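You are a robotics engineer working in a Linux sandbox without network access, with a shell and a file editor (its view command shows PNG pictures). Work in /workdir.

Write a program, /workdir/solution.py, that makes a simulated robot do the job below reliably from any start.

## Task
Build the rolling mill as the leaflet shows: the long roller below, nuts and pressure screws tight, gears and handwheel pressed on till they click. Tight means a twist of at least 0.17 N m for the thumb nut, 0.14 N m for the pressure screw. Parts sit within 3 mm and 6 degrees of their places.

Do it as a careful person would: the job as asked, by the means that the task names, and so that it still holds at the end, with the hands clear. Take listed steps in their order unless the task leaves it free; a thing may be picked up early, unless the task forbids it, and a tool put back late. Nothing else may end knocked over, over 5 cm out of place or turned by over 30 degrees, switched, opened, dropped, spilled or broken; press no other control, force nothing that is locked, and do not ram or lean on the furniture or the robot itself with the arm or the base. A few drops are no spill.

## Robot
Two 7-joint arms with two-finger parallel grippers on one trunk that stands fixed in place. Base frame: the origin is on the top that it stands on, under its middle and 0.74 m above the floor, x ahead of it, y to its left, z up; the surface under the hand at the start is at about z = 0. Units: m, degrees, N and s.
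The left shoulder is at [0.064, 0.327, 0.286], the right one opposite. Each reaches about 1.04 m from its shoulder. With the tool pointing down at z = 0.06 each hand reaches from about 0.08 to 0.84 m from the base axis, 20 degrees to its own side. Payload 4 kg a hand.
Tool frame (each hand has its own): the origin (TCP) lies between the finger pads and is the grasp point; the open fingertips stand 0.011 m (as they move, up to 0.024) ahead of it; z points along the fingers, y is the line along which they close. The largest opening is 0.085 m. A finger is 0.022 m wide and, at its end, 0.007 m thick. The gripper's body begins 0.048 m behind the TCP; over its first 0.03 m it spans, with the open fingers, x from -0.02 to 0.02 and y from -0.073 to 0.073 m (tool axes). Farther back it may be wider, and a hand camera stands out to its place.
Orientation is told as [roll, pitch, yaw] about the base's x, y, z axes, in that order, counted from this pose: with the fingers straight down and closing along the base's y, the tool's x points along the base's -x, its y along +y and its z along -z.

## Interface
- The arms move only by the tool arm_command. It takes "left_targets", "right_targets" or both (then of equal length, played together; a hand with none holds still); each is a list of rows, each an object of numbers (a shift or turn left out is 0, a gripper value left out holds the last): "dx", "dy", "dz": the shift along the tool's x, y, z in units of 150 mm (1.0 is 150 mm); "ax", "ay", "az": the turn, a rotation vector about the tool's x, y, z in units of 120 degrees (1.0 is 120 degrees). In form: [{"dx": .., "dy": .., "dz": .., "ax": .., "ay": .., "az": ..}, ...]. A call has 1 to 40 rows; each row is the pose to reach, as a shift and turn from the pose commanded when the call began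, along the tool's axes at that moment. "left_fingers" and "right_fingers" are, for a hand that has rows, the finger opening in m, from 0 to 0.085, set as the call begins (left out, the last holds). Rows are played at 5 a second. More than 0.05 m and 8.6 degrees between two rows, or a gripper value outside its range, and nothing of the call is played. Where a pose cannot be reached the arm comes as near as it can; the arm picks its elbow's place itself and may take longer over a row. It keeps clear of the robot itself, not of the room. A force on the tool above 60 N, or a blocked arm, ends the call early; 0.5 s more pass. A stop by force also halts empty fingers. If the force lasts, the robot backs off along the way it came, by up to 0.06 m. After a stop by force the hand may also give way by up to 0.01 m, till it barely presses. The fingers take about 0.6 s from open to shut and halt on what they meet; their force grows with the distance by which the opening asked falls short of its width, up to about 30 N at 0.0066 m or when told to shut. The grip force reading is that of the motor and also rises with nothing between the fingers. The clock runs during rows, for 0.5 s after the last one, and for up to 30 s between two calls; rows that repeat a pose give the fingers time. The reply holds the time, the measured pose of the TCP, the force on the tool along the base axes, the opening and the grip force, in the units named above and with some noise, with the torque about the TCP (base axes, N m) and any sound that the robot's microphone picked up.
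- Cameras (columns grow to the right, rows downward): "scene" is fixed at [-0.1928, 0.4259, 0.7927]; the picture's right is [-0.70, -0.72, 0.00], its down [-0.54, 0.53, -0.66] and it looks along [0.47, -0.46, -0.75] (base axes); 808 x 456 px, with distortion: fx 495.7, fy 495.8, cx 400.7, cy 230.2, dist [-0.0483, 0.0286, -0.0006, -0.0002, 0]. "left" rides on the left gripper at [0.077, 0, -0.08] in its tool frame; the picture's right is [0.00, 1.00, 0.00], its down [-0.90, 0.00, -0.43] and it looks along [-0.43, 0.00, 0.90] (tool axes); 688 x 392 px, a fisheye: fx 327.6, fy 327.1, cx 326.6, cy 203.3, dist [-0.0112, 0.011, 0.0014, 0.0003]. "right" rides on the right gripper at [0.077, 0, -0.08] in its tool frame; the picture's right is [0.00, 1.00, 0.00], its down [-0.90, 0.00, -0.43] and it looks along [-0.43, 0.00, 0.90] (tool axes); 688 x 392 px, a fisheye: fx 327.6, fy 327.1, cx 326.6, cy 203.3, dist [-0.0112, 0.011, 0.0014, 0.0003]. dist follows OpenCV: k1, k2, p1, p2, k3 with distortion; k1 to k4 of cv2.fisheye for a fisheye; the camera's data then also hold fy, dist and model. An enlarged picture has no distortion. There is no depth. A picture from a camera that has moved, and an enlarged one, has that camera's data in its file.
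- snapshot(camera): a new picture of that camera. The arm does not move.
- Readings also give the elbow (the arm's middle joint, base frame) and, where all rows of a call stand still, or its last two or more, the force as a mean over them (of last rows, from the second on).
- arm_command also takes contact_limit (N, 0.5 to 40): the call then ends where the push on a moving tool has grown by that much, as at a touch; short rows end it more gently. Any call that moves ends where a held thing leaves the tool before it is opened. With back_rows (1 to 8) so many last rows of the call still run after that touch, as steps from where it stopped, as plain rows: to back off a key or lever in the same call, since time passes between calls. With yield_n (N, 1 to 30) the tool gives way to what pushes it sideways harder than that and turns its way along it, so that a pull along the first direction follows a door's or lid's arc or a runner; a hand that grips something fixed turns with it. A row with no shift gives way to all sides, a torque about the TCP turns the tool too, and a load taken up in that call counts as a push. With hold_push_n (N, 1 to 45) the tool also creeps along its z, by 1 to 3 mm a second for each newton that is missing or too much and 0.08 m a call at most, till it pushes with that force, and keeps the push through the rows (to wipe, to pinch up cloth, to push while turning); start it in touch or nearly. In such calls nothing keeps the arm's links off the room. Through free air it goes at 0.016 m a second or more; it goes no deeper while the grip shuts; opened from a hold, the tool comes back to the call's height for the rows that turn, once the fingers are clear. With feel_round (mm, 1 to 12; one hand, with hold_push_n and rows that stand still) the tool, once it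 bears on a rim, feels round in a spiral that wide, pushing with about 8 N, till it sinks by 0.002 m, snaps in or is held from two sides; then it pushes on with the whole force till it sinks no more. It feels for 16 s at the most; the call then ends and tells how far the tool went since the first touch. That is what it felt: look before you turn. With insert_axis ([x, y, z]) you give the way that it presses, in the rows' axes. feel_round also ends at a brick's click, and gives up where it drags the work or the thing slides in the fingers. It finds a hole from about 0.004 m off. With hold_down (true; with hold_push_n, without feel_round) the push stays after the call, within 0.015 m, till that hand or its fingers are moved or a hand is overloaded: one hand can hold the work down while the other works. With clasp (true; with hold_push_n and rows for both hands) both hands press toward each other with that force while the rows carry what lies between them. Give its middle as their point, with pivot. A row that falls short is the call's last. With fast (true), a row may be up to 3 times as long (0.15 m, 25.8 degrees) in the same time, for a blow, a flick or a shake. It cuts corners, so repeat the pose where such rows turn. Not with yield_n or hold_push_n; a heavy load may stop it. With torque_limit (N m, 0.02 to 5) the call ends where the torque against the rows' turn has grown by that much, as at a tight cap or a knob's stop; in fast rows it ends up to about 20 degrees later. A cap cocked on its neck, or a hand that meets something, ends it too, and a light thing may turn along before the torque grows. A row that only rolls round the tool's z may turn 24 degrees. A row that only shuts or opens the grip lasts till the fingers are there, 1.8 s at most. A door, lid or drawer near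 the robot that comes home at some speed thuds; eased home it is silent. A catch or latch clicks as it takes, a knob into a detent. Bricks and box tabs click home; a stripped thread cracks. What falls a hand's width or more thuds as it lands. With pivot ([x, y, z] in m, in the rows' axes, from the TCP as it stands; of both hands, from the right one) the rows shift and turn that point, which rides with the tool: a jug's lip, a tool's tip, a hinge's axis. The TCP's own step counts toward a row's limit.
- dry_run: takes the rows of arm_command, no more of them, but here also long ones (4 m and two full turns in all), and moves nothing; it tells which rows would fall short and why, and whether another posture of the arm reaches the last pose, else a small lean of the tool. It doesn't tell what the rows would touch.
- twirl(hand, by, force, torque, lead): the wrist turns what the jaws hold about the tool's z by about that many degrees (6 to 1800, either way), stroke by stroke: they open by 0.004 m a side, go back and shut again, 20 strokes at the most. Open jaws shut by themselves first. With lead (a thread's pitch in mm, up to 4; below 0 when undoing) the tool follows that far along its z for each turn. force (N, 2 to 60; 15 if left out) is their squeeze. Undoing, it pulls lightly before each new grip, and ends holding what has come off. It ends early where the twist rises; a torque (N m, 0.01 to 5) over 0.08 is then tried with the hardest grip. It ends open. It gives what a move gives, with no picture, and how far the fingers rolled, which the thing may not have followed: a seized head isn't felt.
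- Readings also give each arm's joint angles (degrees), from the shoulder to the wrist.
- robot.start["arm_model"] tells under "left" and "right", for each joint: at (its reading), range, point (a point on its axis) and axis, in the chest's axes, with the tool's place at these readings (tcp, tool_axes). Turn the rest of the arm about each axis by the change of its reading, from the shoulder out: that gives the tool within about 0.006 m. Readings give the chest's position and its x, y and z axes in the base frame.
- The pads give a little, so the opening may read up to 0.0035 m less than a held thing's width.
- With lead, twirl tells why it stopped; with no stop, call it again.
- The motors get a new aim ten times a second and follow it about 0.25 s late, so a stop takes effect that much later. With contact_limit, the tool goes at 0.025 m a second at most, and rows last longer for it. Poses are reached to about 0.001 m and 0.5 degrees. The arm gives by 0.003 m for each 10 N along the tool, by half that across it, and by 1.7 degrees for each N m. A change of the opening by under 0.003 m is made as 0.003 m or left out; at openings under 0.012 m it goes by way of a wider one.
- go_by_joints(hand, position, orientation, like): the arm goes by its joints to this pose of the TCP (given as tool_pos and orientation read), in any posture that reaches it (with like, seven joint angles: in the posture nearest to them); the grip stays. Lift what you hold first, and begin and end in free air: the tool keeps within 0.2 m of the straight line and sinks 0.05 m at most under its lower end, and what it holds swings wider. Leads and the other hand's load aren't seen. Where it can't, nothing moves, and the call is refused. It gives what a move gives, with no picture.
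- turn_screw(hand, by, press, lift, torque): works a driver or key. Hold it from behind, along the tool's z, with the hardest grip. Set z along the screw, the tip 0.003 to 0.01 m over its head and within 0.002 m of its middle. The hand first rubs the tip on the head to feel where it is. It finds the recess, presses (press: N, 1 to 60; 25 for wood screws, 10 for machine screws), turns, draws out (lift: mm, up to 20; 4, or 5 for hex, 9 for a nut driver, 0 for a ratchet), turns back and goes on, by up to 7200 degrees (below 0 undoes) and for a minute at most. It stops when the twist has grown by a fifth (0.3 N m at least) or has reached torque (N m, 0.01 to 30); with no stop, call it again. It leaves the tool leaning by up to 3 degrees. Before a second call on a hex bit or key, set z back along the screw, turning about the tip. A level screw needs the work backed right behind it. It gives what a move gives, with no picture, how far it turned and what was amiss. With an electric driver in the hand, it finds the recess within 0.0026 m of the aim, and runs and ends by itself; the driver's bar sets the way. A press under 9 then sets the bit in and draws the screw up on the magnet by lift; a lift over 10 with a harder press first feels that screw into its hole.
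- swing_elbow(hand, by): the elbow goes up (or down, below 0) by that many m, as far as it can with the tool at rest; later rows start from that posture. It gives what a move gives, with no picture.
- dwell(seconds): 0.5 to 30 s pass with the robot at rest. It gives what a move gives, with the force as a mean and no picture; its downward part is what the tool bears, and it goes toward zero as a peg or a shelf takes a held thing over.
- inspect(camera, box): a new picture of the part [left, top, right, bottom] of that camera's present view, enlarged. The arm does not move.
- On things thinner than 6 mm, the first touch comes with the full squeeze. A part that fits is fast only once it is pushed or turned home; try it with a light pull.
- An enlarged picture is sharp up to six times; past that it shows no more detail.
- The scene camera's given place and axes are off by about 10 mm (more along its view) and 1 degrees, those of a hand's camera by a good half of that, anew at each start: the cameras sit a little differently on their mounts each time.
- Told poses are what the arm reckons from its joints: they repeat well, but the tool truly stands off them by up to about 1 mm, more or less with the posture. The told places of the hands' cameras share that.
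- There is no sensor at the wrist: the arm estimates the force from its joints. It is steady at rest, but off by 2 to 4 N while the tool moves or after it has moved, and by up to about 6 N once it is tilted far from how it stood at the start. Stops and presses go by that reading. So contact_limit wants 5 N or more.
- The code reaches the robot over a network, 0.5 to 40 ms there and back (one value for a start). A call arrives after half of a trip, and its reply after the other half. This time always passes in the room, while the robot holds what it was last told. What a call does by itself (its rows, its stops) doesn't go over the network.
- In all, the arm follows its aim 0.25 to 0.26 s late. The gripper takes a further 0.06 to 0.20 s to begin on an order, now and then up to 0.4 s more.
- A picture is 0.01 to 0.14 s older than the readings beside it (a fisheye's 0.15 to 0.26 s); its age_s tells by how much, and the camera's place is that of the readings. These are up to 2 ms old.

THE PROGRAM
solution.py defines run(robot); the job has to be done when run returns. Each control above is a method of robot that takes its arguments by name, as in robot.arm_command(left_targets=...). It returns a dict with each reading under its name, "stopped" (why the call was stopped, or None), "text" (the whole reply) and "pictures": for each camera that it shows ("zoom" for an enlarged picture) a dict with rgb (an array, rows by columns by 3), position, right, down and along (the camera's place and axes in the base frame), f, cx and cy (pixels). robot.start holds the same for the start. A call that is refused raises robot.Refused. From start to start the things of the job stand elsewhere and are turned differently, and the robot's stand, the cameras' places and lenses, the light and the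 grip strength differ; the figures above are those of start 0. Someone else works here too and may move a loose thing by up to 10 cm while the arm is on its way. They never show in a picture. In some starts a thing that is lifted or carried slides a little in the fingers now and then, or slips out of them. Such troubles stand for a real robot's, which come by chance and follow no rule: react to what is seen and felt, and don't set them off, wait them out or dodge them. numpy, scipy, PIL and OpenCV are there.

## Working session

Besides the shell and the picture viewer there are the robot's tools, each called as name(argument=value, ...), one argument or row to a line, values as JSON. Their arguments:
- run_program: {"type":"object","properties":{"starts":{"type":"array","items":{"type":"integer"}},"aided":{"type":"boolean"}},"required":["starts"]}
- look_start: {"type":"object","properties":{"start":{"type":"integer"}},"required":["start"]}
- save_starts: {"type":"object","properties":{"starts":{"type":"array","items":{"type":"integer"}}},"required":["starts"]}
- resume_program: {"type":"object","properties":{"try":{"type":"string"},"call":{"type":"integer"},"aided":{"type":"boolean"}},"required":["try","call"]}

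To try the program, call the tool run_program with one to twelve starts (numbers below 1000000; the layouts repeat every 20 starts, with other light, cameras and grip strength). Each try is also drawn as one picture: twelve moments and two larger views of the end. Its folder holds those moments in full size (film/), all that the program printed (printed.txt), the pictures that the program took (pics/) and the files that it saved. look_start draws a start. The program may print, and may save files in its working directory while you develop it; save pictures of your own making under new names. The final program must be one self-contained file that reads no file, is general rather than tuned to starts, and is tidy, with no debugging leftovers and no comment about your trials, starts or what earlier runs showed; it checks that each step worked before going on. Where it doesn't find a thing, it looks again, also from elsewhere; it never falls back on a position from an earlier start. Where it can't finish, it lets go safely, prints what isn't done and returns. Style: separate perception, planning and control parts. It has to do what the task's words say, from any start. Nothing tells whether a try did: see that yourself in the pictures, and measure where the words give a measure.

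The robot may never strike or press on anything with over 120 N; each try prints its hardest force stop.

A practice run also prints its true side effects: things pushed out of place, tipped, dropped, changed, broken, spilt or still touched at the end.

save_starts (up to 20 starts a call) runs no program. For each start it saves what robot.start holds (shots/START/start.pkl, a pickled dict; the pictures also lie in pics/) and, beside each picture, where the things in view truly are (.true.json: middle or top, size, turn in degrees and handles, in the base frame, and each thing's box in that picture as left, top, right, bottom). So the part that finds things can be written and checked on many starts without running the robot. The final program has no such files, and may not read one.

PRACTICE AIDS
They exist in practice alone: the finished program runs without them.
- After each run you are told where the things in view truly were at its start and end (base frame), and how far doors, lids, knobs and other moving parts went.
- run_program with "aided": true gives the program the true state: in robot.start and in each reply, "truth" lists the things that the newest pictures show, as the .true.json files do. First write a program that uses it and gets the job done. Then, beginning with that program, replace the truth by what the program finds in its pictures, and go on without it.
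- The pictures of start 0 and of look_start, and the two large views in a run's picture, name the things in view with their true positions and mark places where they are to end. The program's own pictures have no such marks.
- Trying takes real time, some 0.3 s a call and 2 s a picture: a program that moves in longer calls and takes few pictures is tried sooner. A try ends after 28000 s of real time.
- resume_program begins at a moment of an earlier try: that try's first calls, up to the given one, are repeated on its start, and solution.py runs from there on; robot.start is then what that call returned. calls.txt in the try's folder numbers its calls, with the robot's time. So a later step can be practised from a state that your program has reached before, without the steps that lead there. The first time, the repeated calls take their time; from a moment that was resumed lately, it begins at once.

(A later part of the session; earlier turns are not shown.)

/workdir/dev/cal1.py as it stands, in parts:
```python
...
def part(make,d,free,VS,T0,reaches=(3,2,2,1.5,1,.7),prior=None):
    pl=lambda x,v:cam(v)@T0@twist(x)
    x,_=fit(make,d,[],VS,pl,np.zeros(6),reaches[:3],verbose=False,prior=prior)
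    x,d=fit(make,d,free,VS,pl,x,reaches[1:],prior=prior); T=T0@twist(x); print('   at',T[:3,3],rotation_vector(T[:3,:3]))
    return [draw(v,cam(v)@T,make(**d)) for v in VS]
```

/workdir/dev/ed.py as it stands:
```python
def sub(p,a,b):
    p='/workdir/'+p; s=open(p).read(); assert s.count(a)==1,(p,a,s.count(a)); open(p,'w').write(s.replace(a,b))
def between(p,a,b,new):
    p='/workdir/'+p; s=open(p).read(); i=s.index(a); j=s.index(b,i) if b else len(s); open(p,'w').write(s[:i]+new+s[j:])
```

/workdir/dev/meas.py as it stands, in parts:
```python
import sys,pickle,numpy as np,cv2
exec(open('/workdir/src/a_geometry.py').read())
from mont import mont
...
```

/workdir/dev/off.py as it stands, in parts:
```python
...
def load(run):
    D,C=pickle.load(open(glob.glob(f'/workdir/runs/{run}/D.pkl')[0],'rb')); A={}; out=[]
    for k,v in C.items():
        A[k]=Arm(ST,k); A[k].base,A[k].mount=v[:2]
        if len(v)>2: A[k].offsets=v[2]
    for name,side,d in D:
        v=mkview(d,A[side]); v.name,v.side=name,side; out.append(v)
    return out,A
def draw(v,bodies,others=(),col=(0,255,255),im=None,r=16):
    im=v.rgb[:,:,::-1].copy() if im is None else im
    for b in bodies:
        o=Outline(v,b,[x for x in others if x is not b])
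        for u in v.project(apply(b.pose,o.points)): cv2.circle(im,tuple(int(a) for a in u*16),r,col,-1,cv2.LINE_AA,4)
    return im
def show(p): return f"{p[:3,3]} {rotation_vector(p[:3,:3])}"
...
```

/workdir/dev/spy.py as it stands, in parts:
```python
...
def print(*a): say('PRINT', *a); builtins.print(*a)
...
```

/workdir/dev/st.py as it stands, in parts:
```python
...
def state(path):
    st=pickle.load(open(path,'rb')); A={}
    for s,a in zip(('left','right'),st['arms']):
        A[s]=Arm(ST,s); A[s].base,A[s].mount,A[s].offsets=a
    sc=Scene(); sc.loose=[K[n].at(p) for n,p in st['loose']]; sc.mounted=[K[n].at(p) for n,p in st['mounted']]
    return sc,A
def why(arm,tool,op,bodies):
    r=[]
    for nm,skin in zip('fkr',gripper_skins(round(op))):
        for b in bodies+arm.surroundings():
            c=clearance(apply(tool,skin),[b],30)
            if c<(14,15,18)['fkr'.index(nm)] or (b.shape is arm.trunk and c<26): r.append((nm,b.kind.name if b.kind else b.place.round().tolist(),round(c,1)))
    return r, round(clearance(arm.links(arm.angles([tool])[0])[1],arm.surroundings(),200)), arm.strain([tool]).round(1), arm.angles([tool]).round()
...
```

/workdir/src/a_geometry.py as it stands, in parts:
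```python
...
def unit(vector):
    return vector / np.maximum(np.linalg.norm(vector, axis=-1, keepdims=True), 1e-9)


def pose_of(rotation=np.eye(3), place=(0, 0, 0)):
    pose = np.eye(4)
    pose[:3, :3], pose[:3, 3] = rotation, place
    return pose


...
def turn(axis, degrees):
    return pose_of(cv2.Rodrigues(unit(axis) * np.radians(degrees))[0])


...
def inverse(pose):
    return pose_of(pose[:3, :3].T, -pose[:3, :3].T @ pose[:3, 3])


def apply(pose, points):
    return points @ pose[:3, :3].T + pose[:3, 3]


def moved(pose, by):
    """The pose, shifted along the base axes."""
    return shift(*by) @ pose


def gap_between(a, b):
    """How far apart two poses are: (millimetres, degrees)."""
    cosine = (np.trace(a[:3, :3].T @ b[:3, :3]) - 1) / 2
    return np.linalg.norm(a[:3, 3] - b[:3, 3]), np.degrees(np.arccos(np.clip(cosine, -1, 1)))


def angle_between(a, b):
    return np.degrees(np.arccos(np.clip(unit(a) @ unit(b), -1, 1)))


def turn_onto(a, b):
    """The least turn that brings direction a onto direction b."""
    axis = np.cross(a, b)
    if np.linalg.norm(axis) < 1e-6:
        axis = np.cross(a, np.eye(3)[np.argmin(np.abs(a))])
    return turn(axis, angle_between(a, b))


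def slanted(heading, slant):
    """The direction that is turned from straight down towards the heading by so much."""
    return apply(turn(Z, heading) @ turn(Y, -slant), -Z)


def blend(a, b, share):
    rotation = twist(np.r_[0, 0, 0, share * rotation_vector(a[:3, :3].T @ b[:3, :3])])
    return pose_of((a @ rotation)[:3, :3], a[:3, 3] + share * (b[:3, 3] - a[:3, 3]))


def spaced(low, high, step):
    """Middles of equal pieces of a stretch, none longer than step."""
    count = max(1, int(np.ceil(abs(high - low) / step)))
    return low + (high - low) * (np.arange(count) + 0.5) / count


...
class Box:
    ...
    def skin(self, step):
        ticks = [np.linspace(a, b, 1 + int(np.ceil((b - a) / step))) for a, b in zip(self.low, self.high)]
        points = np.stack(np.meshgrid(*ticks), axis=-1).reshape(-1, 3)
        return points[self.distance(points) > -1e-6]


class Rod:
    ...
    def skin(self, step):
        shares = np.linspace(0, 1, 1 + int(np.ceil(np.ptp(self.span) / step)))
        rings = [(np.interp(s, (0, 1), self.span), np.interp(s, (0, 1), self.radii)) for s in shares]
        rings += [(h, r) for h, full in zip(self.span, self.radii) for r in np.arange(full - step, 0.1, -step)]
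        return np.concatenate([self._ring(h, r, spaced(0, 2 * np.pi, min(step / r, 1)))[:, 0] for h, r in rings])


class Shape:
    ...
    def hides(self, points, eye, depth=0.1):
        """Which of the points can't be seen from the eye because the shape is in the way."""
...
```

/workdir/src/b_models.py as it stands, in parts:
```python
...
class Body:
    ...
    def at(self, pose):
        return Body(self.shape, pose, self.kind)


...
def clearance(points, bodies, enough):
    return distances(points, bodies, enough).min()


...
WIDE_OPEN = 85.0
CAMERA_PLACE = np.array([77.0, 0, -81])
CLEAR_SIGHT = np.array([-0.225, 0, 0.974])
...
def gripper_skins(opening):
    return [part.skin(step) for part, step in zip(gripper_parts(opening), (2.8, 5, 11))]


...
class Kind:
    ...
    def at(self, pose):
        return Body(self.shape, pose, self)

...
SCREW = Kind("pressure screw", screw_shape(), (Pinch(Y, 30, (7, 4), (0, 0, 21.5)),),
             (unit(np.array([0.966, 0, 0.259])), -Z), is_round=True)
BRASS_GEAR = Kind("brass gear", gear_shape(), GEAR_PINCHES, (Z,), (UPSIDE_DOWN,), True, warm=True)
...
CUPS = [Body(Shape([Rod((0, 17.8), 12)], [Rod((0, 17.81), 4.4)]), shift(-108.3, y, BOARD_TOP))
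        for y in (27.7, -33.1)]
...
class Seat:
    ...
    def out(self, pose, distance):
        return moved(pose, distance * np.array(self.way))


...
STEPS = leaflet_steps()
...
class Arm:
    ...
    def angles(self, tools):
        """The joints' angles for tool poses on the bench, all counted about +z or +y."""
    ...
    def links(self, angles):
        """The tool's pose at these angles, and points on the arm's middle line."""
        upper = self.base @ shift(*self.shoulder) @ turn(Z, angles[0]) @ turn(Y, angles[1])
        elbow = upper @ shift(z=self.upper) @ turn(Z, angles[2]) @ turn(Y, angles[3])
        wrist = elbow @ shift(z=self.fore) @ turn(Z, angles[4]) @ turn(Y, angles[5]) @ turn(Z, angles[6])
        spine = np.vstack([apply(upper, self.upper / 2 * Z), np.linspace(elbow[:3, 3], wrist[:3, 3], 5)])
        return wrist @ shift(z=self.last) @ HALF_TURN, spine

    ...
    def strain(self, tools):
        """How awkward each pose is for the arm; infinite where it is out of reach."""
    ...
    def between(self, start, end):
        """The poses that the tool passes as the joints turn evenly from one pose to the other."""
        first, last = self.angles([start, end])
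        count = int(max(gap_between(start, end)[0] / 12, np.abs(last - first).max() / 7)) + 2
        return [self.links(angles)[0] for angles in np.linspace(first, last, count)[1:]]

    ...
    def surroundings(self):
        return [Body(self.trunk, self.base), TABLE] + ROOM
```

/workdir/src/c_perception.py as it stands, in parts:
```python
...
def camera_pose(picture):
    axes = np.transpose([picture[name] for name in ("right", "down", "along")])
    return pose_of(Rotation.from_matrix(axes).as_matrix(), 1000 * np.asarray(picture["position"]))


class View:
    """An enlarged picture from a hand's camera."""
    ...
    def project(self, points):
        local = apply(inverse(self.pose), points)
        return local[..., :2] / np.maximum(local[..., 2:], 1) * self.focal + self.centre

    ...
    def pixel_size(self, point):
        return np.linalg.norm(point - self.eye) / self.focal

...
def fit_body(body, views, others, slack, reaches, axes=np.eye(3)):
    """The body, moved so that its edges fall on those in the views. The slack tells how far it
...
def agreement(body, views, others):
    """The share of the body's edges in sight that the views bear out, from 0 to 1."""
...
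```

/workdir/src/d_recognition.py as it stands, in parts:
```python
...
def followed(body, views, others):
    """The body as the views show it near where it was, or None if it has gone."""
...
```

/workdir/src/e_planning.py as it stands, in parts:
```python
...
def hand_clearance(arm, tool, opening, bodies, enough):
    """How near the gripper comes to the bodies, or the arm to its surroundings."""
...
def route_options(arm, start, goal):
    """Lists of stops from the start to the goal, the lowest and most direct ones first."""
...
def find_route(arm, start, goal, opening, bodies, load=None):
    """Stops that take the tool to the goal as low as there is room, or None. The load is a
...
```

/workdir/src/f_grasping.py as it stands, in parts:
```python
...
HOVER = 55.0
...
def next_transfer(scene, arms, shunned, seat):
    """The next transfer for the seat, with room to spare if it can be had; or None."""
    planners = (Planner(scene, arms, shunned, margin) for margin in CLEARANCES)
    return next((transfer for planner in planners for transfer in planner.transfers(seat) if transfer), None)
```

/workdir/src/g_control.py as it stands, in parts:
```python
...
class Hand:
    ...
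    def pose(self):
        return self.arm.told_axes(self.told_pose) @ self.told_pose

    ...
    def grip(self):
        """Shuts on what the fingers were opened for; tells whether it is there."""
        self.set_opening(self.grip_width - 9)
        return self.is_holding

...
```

```bash
cd /workdir/dev; cat > t10.py <<'E'
from st import *
def dbg(path, seatname, side):
    sc,A=state(path); arm=A[side]
    seat=[s for st in STEPS for s in st if s.name==seatname and not any(b.kind is s.kind and np.linalg.norm(b.place-s.pose[:3,3])<6 for b in sc.mounted)][0]
    tr=next_transfer(sc,{arm:0},[],seat)
    bodies=sc.bodies(but=tr.part); load=tr.part.at(inverse(tr.taking.grip.pose))
    start=moved(tr.taking.tool,HOVER*Z); gate=seat.out(tr.putting.pose@tr.taking.grip.pose,seat.clear)
    print('start',show(start),why(arm,start,30,bodies)); print('gate',show(gate),why(arm,gate,30,bodies))
    r=find_route(arm,start,gate,tr.taking.grip.width,bodies,load); print(None if r is None else len(r))
    if r is None:
        for stops in list(route_options(arm,start,gate))[::3]:
            print([s[:3,3].round().tolist() for s in stops], arm.strain(stops).round(1))
            for a,b in zip([start]+stops,stops):
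                ts=arm.between(a,b)
                rooms=[min(hand_clearance(arm,t,30,bodies,30),clearance(apply(t@load.pose,load.shape.skin(4)),bodies+arm.surroundings(),30)) for t in ts]
                k=int(np.argmin(rooms))
                print('   ',len(ts),k,round(rooms[k],1),ts[k][:3,3].round(),why(arm,ts[k],30,bodies)[:2], 'stray',round(max(np.linalg.norm(np.cross(t[:3, 3] - a[:3, 3], unit(b[:3, 3] - a[:3, 3]))) for t in ts)))
dbg('../runs/019_start4/state13.pkl','brass gear','right')
dbg('../runs/019_start4/state10.pkl','thumb nut','left')
E
OMP_NUM_THREADS=1 timeout 300 python t10.py | cut -c1-230
```

```text
start [ -79.84 -162.28  100.67] [119.3  123.36 -11.63] ([], 142, array([0.1]), array([[ 57.,  24.,   0., 125., -10.,  41., -27.]]))
gate [  -0.   -115.7    76.58] [-119.27  119.27   15.7 ] ([], 140, array([1.]), array([[ 35.,  27.,   0., 128.,  38.,  20.,  90.]]))
None
[[-0.0, -116.0, 77.0]] [1.]
    17 4 1.9 [ -82. -140.   88.] ([('r', 'pressure screw', np.float64(5.9))], 142) stray 29
[[-40.0, -139.0, 90.0], [-0.0, -116.0, 80.0], [-0.0, -116.0, 77.0]] [0.  0.9 1. ]
    8 3 2.4 [ -68. -150.   93.] ([('r', 'pressure screw', np.float64(6.4))], 142) stray 6
    9 5 9.3 [ -18. -117.   83.] ([('f', 'long roller', np.float64(9.3))], 141) stray 9
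    1 0 14.2 [  -0. -116.   77.] ([], 140) stray 0
[[-80.0, -162.0, 145.0], [-0.0, -116.0, 145.0], [-0.0, -116.0, 77.0]] [0. 0. 1.]
    4 0 30.0 [ -79. -162.  112.] ([], 143) stray 1
    20 11 23.0 [ -51. -126.  138.] ([], 147) stray 18
    6 3 9.6 [  -0. -111.  100.] ([], 142) stray 5
[[-80.0, -162.0, 180.0], [-40.0, -139.0, 180.0], [-0.0, -116.0, 180.0], [-0.0, -116.0, 77.0]] [0. 0. 0. 1.]
    7 0 30.0 [ -79. -162.  112.] ([], 143) stray 3
    10 0 30.0 [ -77. -160.  179.] ([], 150) stray 3
    11 0 30.0 [ -38. -136.  179.] ([], 150) stray 5
    9 6 7.2 [   0. -109.  100.] ([], 142) stray 10
[[-80.0, -162.0, 260.0], [-0.0, -116.0, 260.0], [-0.0, -116.0, 77.0]] [0. 0. 1.]
    14 0 30.0 [ -78. -161.  111.] ([], 143) stray 10
    22 0 30.0 [ -78. -160.  259.] ([], 155) stray 13
    16 13 3.5 [   1. -105.   99.] ([], 142) stray 24
[[-80.0, -162.0, 320.0], [-40.0, -139.0, 320.0], [-0.0, -116.0, 320.0], [-0.0, -116.0, 77.0]] [0. 0. 0. 1.]
    19 0 30.0 [ -77. -160.  110.] ([], 143) stray 20
    11 0 30.0 [ -77. -160.  319.] ([], 156) stray 3
    12 0 30.0 [ -37. -137.  319.] ([], 156) stray 3
    21 10 1.8 [  6. -79. 190.] ([], 149) stray 37
[[-80.0, -162.0, 220.0], [-20.0, 0.0, 220.0], [-0.0, -116.0, 220.0], [-0.0, -116.0, 77.0]] [0. 0. 0. 1.]
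    10 0 30.0 [ -78. -161.  112.] ([], 143) stray 6
    15 0 30.0 [ -76. -151.  220.] ([], 152) stray 2
    10 3 27.6 [ -8. -46. 222.] ([], 146) stray 5
    12 9 5.5 [   1. -106.  100.] ([], 142) stray 17
start [-179.27 -209.64   84.96] [  88.86 -156.54   -0.  ] ([], 91, array([0.2]), array([[-80.,  39.,   0.,  94.,  -0.,  47.,  41.]]))
gate [-23.05  41.72 175.76] [180.   0.   0.] ([], 150, array([0.]), array([[-44.,  14.,   0., 117.,   0.,  48., -44.]]))
None
[[-23.0, 42.0, 176.0]] [0.]
    26 15 6.5 [-52. -64. 150.] ([('f', 'top bridge', np.float64(6.5))], 142) stray 34
[[-179.0, -210.0, 110.0], [-101.0, -84.0, 143.0], [-23.0, 42.0, 176.0]] [0.2 0.  0. ]
    3 1 14.4 [-179. -210.  102.] ([], 91) stray 0
    13 0 26.3 [-171. -201.  113.] ([], 97) stray 8
    13 11 13.4 [-27.  32. 174.] ([], 149) stray 9
[[-179.0, -210.0, 180.0], [-23.0, 42.0, 180.0], [-23.0, 42.0, 176.0]] [0.2 0.  0. ]
    8 3 12.6 [-179. -212.  132.] ([('r', [-325.0, -52.0, -0.0], np.float64(24.6))], 91) stray 2
    25 24 20.1 [-23.  42. 180.] ([], 150) stray 33
    1 0 15.9 [-23.  42. 176.] ([], 150) stray 0
[[-179.0, -210.0, 220.0], [-101.0, -84.0, 220.0], [-23.0, 42.0, 220.0], [-23.0, 42.0, 176.0]] [0.2 0.  0.  0. ]
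    12 5 10.7 [-178. -215.  151.] ([('r', [-325.0, -52.0, -0.0], np.float64(22.7))], 92) stray 5
    13 0 26.3 [-171. -201.  221.] ([], 101) stray 8
    13 0 30.0 [-93. -75. 220.] ([], 148) stray 8
    4 3 15.9 [-23.  42. 176.] ([], 150) stray 1
[[-179.0, -210.0, 320.0], [-23.0, 42.0, 320.0], [-23.0, 42.0, 176.0]] [0.2 0.  0. ]
    20 9 2.0 [-176. -226.  198.] ([('r', [-325.0, -52.0, -0.0], np.float64(14.0))], 92) stray 16
    25 0 26.9 [-168. -202.  321.] ([], 101) stray 32
    13 12 15.9 [-23.  42. 176.] ([], 150) stray 8
[[-179.0, -210.0, 400.0], [-101.0, -84.0, 400.0], [-23.0, 42.0, 400.0], [-23.0, 42.0, 176.0]] [0.2 0.  0.  0. ]
    27 13 -9.6 [-174. -241.  241.] ([('r', [-325.0, -52.0, -0.0], np.float64(2.4))], 92) stray 32
    13 0 26.2 [-171. -201.  401.] ([], 99) stray 8
    13 0 30.0 [-93. -75. 400.] ([], 153) stray 8
    19 18 15.9 [-23.  42. 176.] ([], 150) stray 20
[[-179.0, -210.0, 380.0], [-20.0, 0.0, 380.0], [-23.0, 42.0, 380.0], [-23.0, 42.0, 176.0]] [0.2 0.  0.  0. ]
    25 12 -6.2 [-175. -236.  232.] ([('r', [-325.0, -52.0, -0.0], np.float64(5.8))], 92) stray 27
    22 0 26.7 [-168. -202.  381.] ([], 101) stray 24
    9 0 30.0 [-20.   5. 380.] ([], 155) stray 1
    18 17 15.9 [-23.  42. 176.] ([], 150) stray 17
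```

```bash
cd /workdir; ls runs/019_start4/pics | wc -l; ls runs/019_start4/pics | tail -6; cat runs/019_start4/pics/$(ls runs/019_start4/pics | grep json | tail -1); grep -c inspect runs/019_start4/calls.txt; grep -h '^bench\|^calibrated' runs/*/log.txt | cut -c1-100 | sort | uniq | head -30; grep -h 'in hand' runs/01[6-9]*/log.txt | awk '{print}' | cut -c1-110 | python3 -c "
import sys,re
for l in sys.stdin:
    v=[float(x) for x in re.findall(r'-?\d+\.\d*',l)]
    if max(map(abs,v[1:4]))>1.3 or max(map(abs,v[4:]))>2.5: print(l.strip())"; grep -hi 'sound\|thud\|heard' runs/*/log.txt | head -5 | cut -c1-300; df -h /workdir | tail -1; du -sh runs
```

```text
368
894_zoom.json
894_zoom.png
897_zoom.json
897_zoom.png
900_zoom.json
900_zoom.png
{"position": [0.3401, 0.0701, 0.3206], "right": [1.0, 0.0022, -0.0008], "down": [0.0023, -0.8254, 0.5645], "along": [0.0006, -0.5645, -0.8254], "f": 643.8, "cx": 351.3, "cy": 525.6, "age_s": 0.195}181
bench [270.12   1.96   0.  ] [0. 0. 0.] 0.6312154696132597
bench [270.48  99.77   0.  ] [0. 0. 0.] 0.6551673708157296
bench [270.65  97.94   0.  ] [0. 0. 0.] 0.6314212978008883
bench [274.38 -54.24   0.  ] [0. 0. 0.] 0.6023074423139422
bench [274.57 -54.02   0.  ] [0. 0. 0.] 0.6017495395948435
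bench [319.12 -37.59   0.  ] [0. 0. 0.] 0.5777272234860795
bench [319.12 -37.59   0.  ] [0. 0. 0.] 0.5777543061423465
bench [322.32 -95.1    0.  ] [0. 0. 0.] 0.5664500054165312
bench [322.46 -95.27   0.  ] [0. 0. 0.] 0.642676849745423
bench [322.81 -96.81   0.  ] [0. 0. 0.] 0.5575885602859928
bench [325.27 -95.78   0.  ] [0. 0. 0.] 0.6768497454230311
bench [325.64 -44.66   0.  ][0. 0. 0.] 0.63549453
bench [326.06 -57.6    0.  ] [0. 0. 0.] 0.6328404289892753
bench [326.98  -1.27   0.  ] [0. 0. 0.] 0.6247697974217311
bench [326.98  -1.27   0.  ] [0. 0. 0.] 0.6248293792655184
bench [327.12 -49.39   0.  ] [0. 0. 0.] 0.6074531470046582
bench [327.12 -49.39   0.  ] [0. 0. 0.] 0.607463980067165
bench [330.31  46.52   0.  ][0. 0. 0.] 0.69201064
bench [330.45 -94.09   0.  ] [0. 0. 0.] 0.6438414039649009
bench [330.45 -94.09   0.  ] [0. 0. 0.] 0.6438901527461813
bench [330.49  46.26   0.  ] [0. 0. 0.] 0.6619109522261943
bench [330.49  46.26   0.  ] [0. 0. 0.] 0.6620246993825154
bench [330.49  46.26   0.  ][0. 0. 0.] 0.67304736
bench [333.75  45.96   0.  ] [0. 0. 0.] 0.6575235619109522
bench [333.75  45.96   0.  ] [0. 0. 0.] 0.657604809879753
bench [335.16  47.12   0.  ][0. 0. 0.] 0.69625175
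calibrated 8 8 [324.52  51.88   0.07][0. 0. 0.]
calibrated 8 8 [324.79  51.98   0.18][0. 0. 0.]
calibrated 8 8 [325.14  51.11   0.63][ 0.  0. -0.]
calibrated 8 8 [325.22  51.72   0.34][ 0. -0.  0.]
in hand top bridge share 0.78 change [ 0.08 -0.36  4.93] [ 0.1   0.05 -0.03]
in hand pressure screw share 0.50 change [-0.02  0.14 -1.43] [ 0.03 -0.97  0.  ]
in hand pressure screw share 0.63 change [-0.03  0.04  2.17] [-0.15  7.82  0.02]
/dev/vda        252G  2.8G   79G   4% /
1.4G	runs
```

```bash
cd /workdir; cp -r src src_v1; cat > src/e_planning.py <<'E'


# ======================================================================================
# Planning: what the arms reach, and ways that touch nothing
# ======================================================================================

HUB = np.array([-20.0, 0, 0])
ROUTE_MARGINS = AMPLE_ROOM, SCANT_ROOM = 14.0, 6.0


def hand_clearance(arm, tool, opening, bodies, enough):
    """How near the gripper comes to the bodies, or the arm to its surroundings."""
    trunk, *around = arm.surroundings()
    least = enough
    for skin, margin in zip(gripper_skins(round(opening)), (0, 1, 4)):
        points = apply(tool, skin)
        least = clearance(points, bodies + around, least + margin) - margin
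        least = clearance(points, [trunk], least + 12) - 12
        if least < 0:
            return least
    return clearance(arm.links(arm.angles([tool])[0])[1], [trunk] + around, least + 55) - 55


def is_plumb(start, end):
    """Whether the tool only rises or sinks between the poses; it then goes straight."""
    return max(gap_between(moved(start, (end[2, 3] - start[2, 3]) * Z), end)) < 0.01


def route_options(arm, start, goal):
    """Lists of stops from the start to the goal, the lowest and most direct ones first."""
    def raised(tool, height):
        return moved(tool, max(0, height - tool[2, 3]) * Z)

    heights = [height for height in (80, 110, 145, 180, 220, 260, 320, 400)
               if height > min(start[2, 3], goal[2, 3])]
    for by_hub, height in [(False, h) for h in [0] + heights] + [(True, h) for h in (220, 300, 380)]:
        up, over = raised(start, height), raised(goal, height)
        halfway = arm.links(arm.angles([up, over]).mean(axis=0))[0][:3, :3]
        middle = pose_of(halfway, HUB + height * Z if by_hub else (up[:3, 3] + over[:3, 3]) / 2)
        for stops in ([up, over, goal], [up, middle, over, goal])[by_hub:]:
            yield [b for a, b in zip([start] + stops, stops) if max(gap_between(a, b)) > 0.01]


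def find_route(arm, start, goal, opening, bodies, load=None):
    """Stops that take the tool to the goal as low as there is room, or None. The load is a
    body in the tool's axes."""
    def room(tool, enough):
        least = hand_clearance(arm, tool, opening, bodies, enough)
        if load is None or least < 0:
            return least
        return clearance(apply(tool @ load.pose, load.shape.skin(4)), bodies + arm.surroundings(), least)

    def has_room(tool):
        wanted = min(margin, *(there - 1.5 + margin / 90 * gap_between(tool, end)[0] for end, there in ends))
        return room(tool, max(wanted, 0) + 1) >= wanted

    def is_clear(a, b):
        tools = straight_between(a, b, 12) if is_plumb(a, b) else arm.between(a, b)
        places = np.array([tool[:3, 3] for tool in tools]) - a[:3, 3]
        strays = np.linalg.norm(np.cross(places, unit(places[-1])), axis=1).max()
        sinks = min(0, places[-1, 2]) - places[:, 2].min()
        return strays < 170 and sinks < 40 and all(map(has_room, tools[3::4] + tools[1::4] + tools[::2]))

    ends = [(end, room(end, AMPLE_ROOM + 1.5)) for end in (start, goal)]
    for margin in ROUTE_MARGINS if ends[1][1] > -1 else ():
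        for stops in route_options(arm, start, goal):
            if np.isfinite(arm.strain([goal] + stops)).all() and all(map(is_clear, [start] + stops, stops)):
                return stops
    return None


def viewpoint(target, distance, sight, heading):
    """The tool's pose from which the camera sees the target past the fingers, along the sight."""
    rotation = (turn_onto(-Z, sight) @ turn(Z, heading) @ STRAIGHT_DOWN @ turn_onto(CLEAR_SIGHT, Z))[:3, :3]
    return pose_of(rotation, target - rotation @ (CAMERA_PLACE + distance * CLEAR_SIGHT))


def best_viewpoint(arm, start, target, distance, sight, opening, bodies):
    """An easy pose near the start from which to see the target about along the sight, or None.
    There is room there to open the fingers wide."""
    sights = [sight] + [apply(turn_onto(-Z, sight), slanted(heading, slant))
                        for slant in (12, 25) for heading in range(0, 360, 60)]
    tools = np.array([viewpoint(target, distance, some, heading)
                      for some in sights for heading in range(0, 360, 30)])
    strains = arm.strain(tools)
    costs = (np.where(strains < 2.5, strains, np.inf)
             + np.abs(arm.angles(tools) - arm.angles([start])).max(axis=1) / 90
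             + np.array([angle_between(tool[:3, :3] @ CLEAR_SIGHT, sight) for tool in tools]) / 5)
    for tool in tools[np.argsort(costs)[:np.isfinite(costs).sum()]]:
        eye = apply(tool, CAMERA_PLACE)
        if not any(body.hides(target[None] + Z, eye)[0] for body in arm.surroundings()):
            if all(hand_clearance(arm, tool, width, bodies, AMPLE_ROOM) >= AMPLE_ROOM
                   for width in (opening, WIDE_OPEN)):
                return tool
    return None
E
cd dev; python - <<'E'
from ed import *
sub('src/a_geometry.py','''def spaced(low, high, step):''','''def straight_between(start, end, step):
    """Poses on the straight way to the end, at most step and 5 degrees apart."""
    distance, angle = gap_between(start, end)
    count = int(max(distance / step, angle / 5)) + 1
    return [blend(start, end, (k + 1) / count) for k in range(count)]


def spaced(low, high, step):''')
E
OMP_NUM_THREADS=1 timeout 300 python t10.py | cut -c1-230
```

```text
start [ -79.84 -162.28  100.67] [119.3  123.36 -11.63] ([], 142, array([0.1]), array([[ 57.,  24.,   0., 125., -10.,  41., -27.]]))
gate [  -0.   -115.7    76.58] [-119.27  119.27   15.7 ] ([], 140, array([1.]), array([[ 35.,  27.,   0., 128.,  38.,  20.,  90.]]))
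3
start [-179.27 -209.64   84.96] [  88.86 -156.54   -0.  ] ([], 91, array([0.2]), array([[-80.,  39.,   0.,  94.,  -0.,  47.,  41.]]))
gate [-23.05  41.72 175.76] [180.   0.   0.] ([], 150, array([0.]), array([[-44.,  14.,   0., 117.,   0.,  48., -44.]]))
2
```

```bash
cd /workdir/dev; cat >> st.py <<'E'
def run_view(run,call,side,opening,pkl='state00.pkl'):
    d=f'/workdir/runs/{run}/'; calls=[int(l.split()[0]) for l in open(d+'calls.txt') if l.split()[-1]=='inspect']
    fs=sorted(glob.glob(d+'pics/*_zoom.json'),key=lambda f:int(f.split('/')[-1].split('_')[0])); f=fs[calls.index(call)]
    pic=json.load(open(f)); pic['rgb']=cv2.imread(f[:-4]+'png')[:,:,::-1].copy()
    st=pickle.load(open(d+pkl,'rb')); cam=st['lens'][side=='right'][1]
    return View(pic,state(d+pkl)[1][side],camera_pose(pic)@inverse(cam),opening)
def inspects(run,a,b): return [int(l.split()[0]) for l in open(f'/workdir/runs/{run}/calls.txt') if l.split()[-1]=='inspect' and a<=int(l.split()[0])<=b]
E
cat > t11.py <<'E'
from st import *
R='019_start4'; ims=[]
for pk,a,b,side,pose,kind in (('state11.pkl',561,566,'right',moved(CUPS[1].pose,28.6*Z),SCREW),('state11.pkl',567,573,'right',moved(CUPS[1].pose,28.6*Z),SCREW),('state12.pkl',625,633,'left',moved(CUPS[0].pose,28.6*Z),SCREW),('state12.pkl',634,641,'right',moved(CUPS[0].pose,28.6*Z),SCREW),
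   ('state11.pkl',594,599,'right',STEPS[7][0].pose,SCREW),('state12.pkl',660,665,'right',STEPS[7][1].pose,SCREW),('state13.pkl',743,750,'left',STEPS[8][0].pose,BRASS_GEAR)):
    sc,A=state(f'../runs/{R}/{pk}'); V=[run_view(R,c,side,38) for c in inspects(R,a,b)]
    others=sc.fixed+sc.mounted; body=kind.at(pose)
    kept=fit_body(body,V,others,(3,3,3,.01,.01,3),(3,2,1.5,1,.7,.5)); free=followed(body,V,others)
    print(len(V),'kept %.2f'%agreement(kept,V,others),kept.place-body.place,'free',free and ('%.2f'%agreement(free,V,others),free.place-body.place,angle_between(free.pose[:3,2],pose[:3,2])))
    for v in V:
        im=draw(v,[kept],others); c=v.project(kept.place+8*Z).astype(int); r=int(38/v.pixel_size(kept.place))
        ims.append(cv2.resize(im[max(c[1]-r,0):c[1]+r,max(c[0]-r,0):c[0]+r],(330,330)))
cv2.imwrite('/tmp/a.jpg',np.vstack([np.hstack((ims+[ims[0]*0]*4)[k:k+4]) for k in range(0,len(ims),4)]))
E
OMP_NUM_THREADS=1 timeout 300 python t11.py
```

```text
2 kept 0.67 [0.71 0.46 1.94] free ('0.68', array([0.73, 0.05, 0.69]), np.float64(1.119669805824401))
2 kept 0.68 [ 1.   -0.01 -1.17] free ('0.71', array([-0.5 , -2.09, -0.65]), np.float64(7.297725920108861))
2 kept 0.67 [0.32 0.25 1.54] free ('0.67', array([0.34, 0.72, 1.72]), np.float64(1.018337457247782))
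2 kept 0.67 [ 0.52 -0.01 -1.26] free ('0.74', array([-0.17, -3.73, -1.66]), np.float64(8.833515818274206))
2 kept 0.59 [ 0.35 -0.31  1.55] free ('0.71', array([-1.79, -0.27,  0.65]), np.float64(4.353983592392239))
2 kept 0.60 [0.64 0.43 1.83] free ('0.65', array([-0.28,  0.47,  1.46]), np.float64(1.9936859919141507))
2 kept 0.52 [ 0.37 -5.65  1.62] free ('0.55', array([ 0.4 , -7.64,  2.25]), np.float64(2.70512019630149))
```

View /tmp/a.jpg

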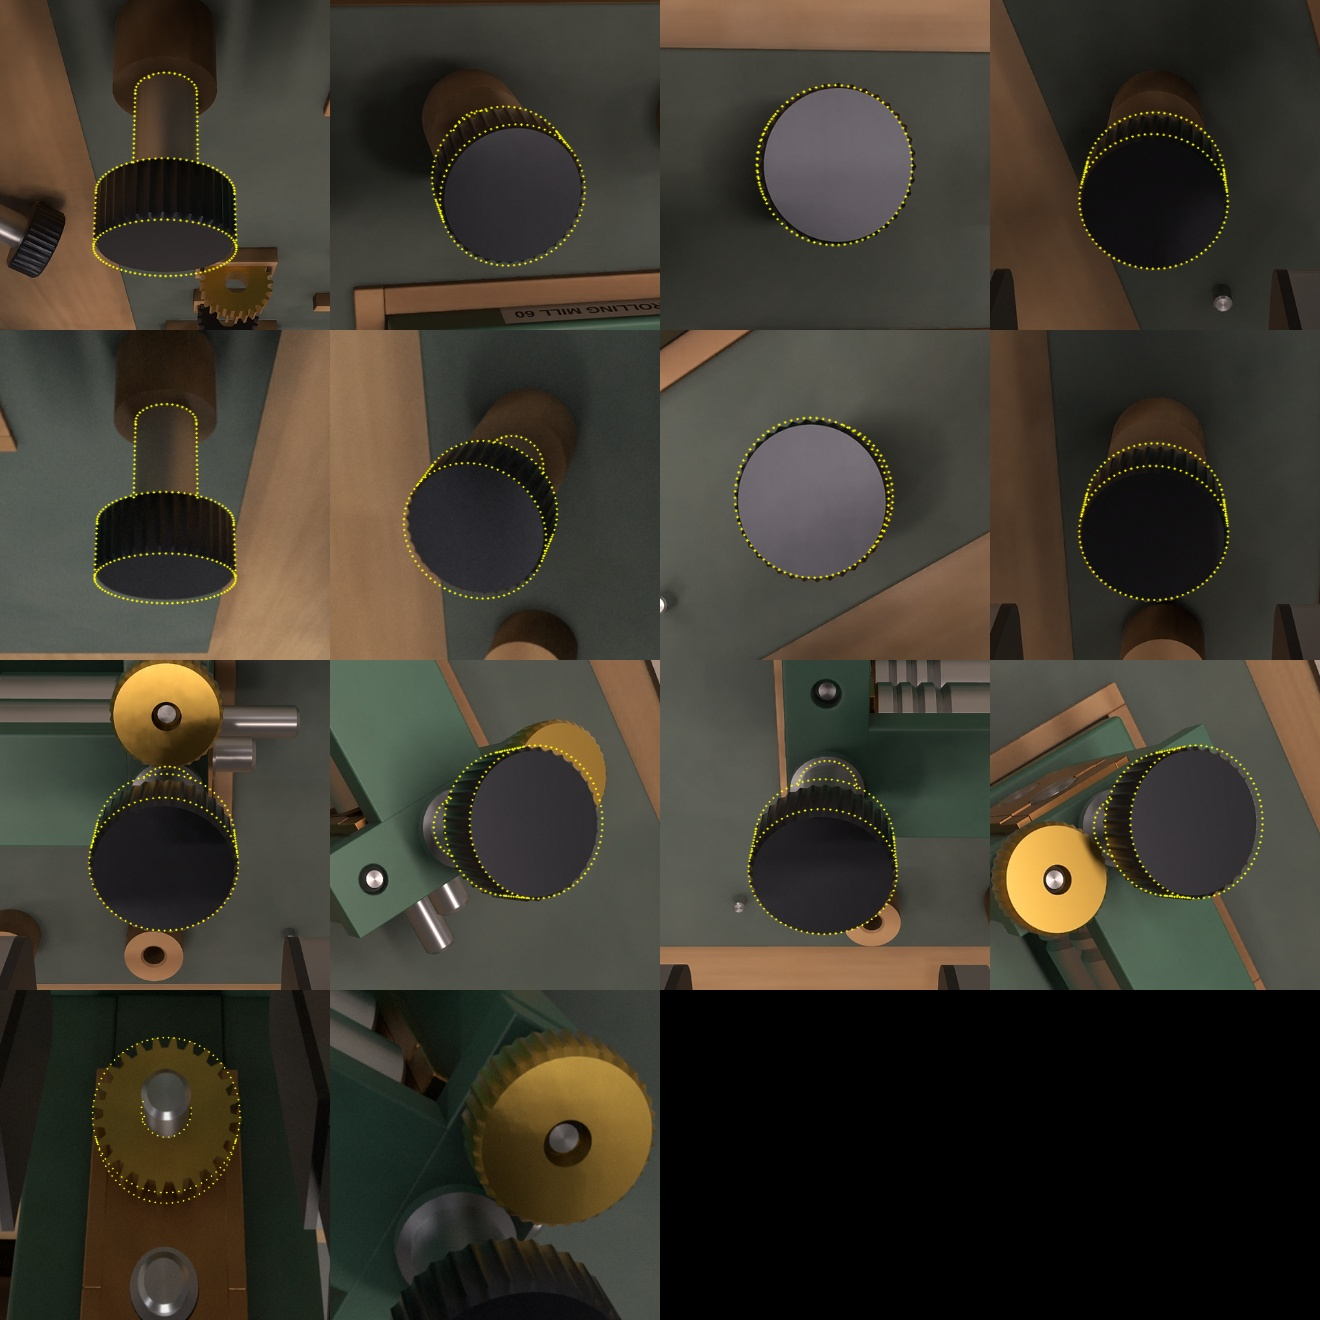

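```bash
cd /workdir/dev; for r in "14.8, 13.9" "14.7, 14.1" "15.0, 13.8"; do sed -i "s/Rod((15.1, 28), [0-9., ]*)/Rod((15.1, 28), $r)/" ../src/b_models.py; echo $r; OMP_NUM_THREADS=1 timeout 300 python t11.py | head -6; done
```

```text
14.8, 13.9
2 kept 0.74 [0.84 0.59 1.35] free ('0.74', array([0.82, 0.67, 1.35]), np.float64(0.1766497101468705))
2 kept 0.78 [0.95 0.34 1.01] free ('0.78', array([0.97, 0.31, 1.  ]), np.float64(0.09820851675484338))
2 kept 0.75 [0.38 0.5  0.84] free ('0.75', array([0.33, 0.46, 0.83]), np.float64(0.23338154329691022))
2 kept 0.76 [ 0.12 -0.02  0.54] free ('0.76', array([0.49, 0.08, 0.84]), np.float64(1.1809222501180645))
2 kept 0.78 [-0.46 -0.28  1.96] free ('0.78', array([-0.44, -0.32,  1.95]), np.float64(0.11083826951578388))
2 kept 0.76 [-0.14  0.59  1.99] free ('0.76', array([-0.08,  0.39,  2.01]), np.float64(0.43315455156309585))
14.7, 14.1
2 kept 0.75 [0.84 0.57 1.95] free ('0.75', array([0.79, 0.27, 1.6 ]), np.float64(0.7817731355316394))
2 kept 0.76 [1.2  0.26 0.91] free ('0.77', array([1.08, 0.38, 1.37]), np.float64(0.4788162179440925))
2 kept 0.77 [0.31 0.5  0.98] free ('0.77', array([0.3 , 0.49, 0.95]), np.float64(0.056292521985203514))
2 kept 0.78 [ 0.36 -0.02  0.77] free ('0.79', array([0.64, 0.29, 1.02]), np.float64(0.9204229605729808))
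2 kept 0.77 [-0.52 -0.25  2.28] free ('0.77', array([-0.52, -0.3 ,  2.21]), np.float64(0.044987613895221476))
2 kept 0.74 [-0.22  0.52  2.4 ] free ('0.74', array([-0.1 ,  0.49,  2.47]), np.float64(0.17866168439750482))
15.0, 13.8
2 kept 0.69 [0.74 0.54 1.34] free ('0.68', array([0.75, 0.41, 1.32]), np.float64(0.24204546876710425))
2 kept 0.76 [0.96 0.39 1.21] free ('0.76', array([0.98, 0.38, 1.22]), np.float64(0.05875446136600673))
2 kept 0.71 [0.33 0.48 0.85] free ('0.70', array([0.3 , 0.51, 0.85]), np.float64(0.2634909022415443))
2 kept 0.70 [0.17 0.05 0.47] free ('0.72', array([0.71, 0.19, 1.02]), np.float64(1.602792047058274))
2 kept 0.72 [-0.34 -0.28  2.13] free ('0.72', array([-0.43, -0.33,  2.12]), np.float64(0.2308636045784524))
2 kept 0.71 [-0.13  0.55  2.05] free ('0.71', array([-0.16,  0.49,  2.08]), np.float64(0.18260703074017237))
```

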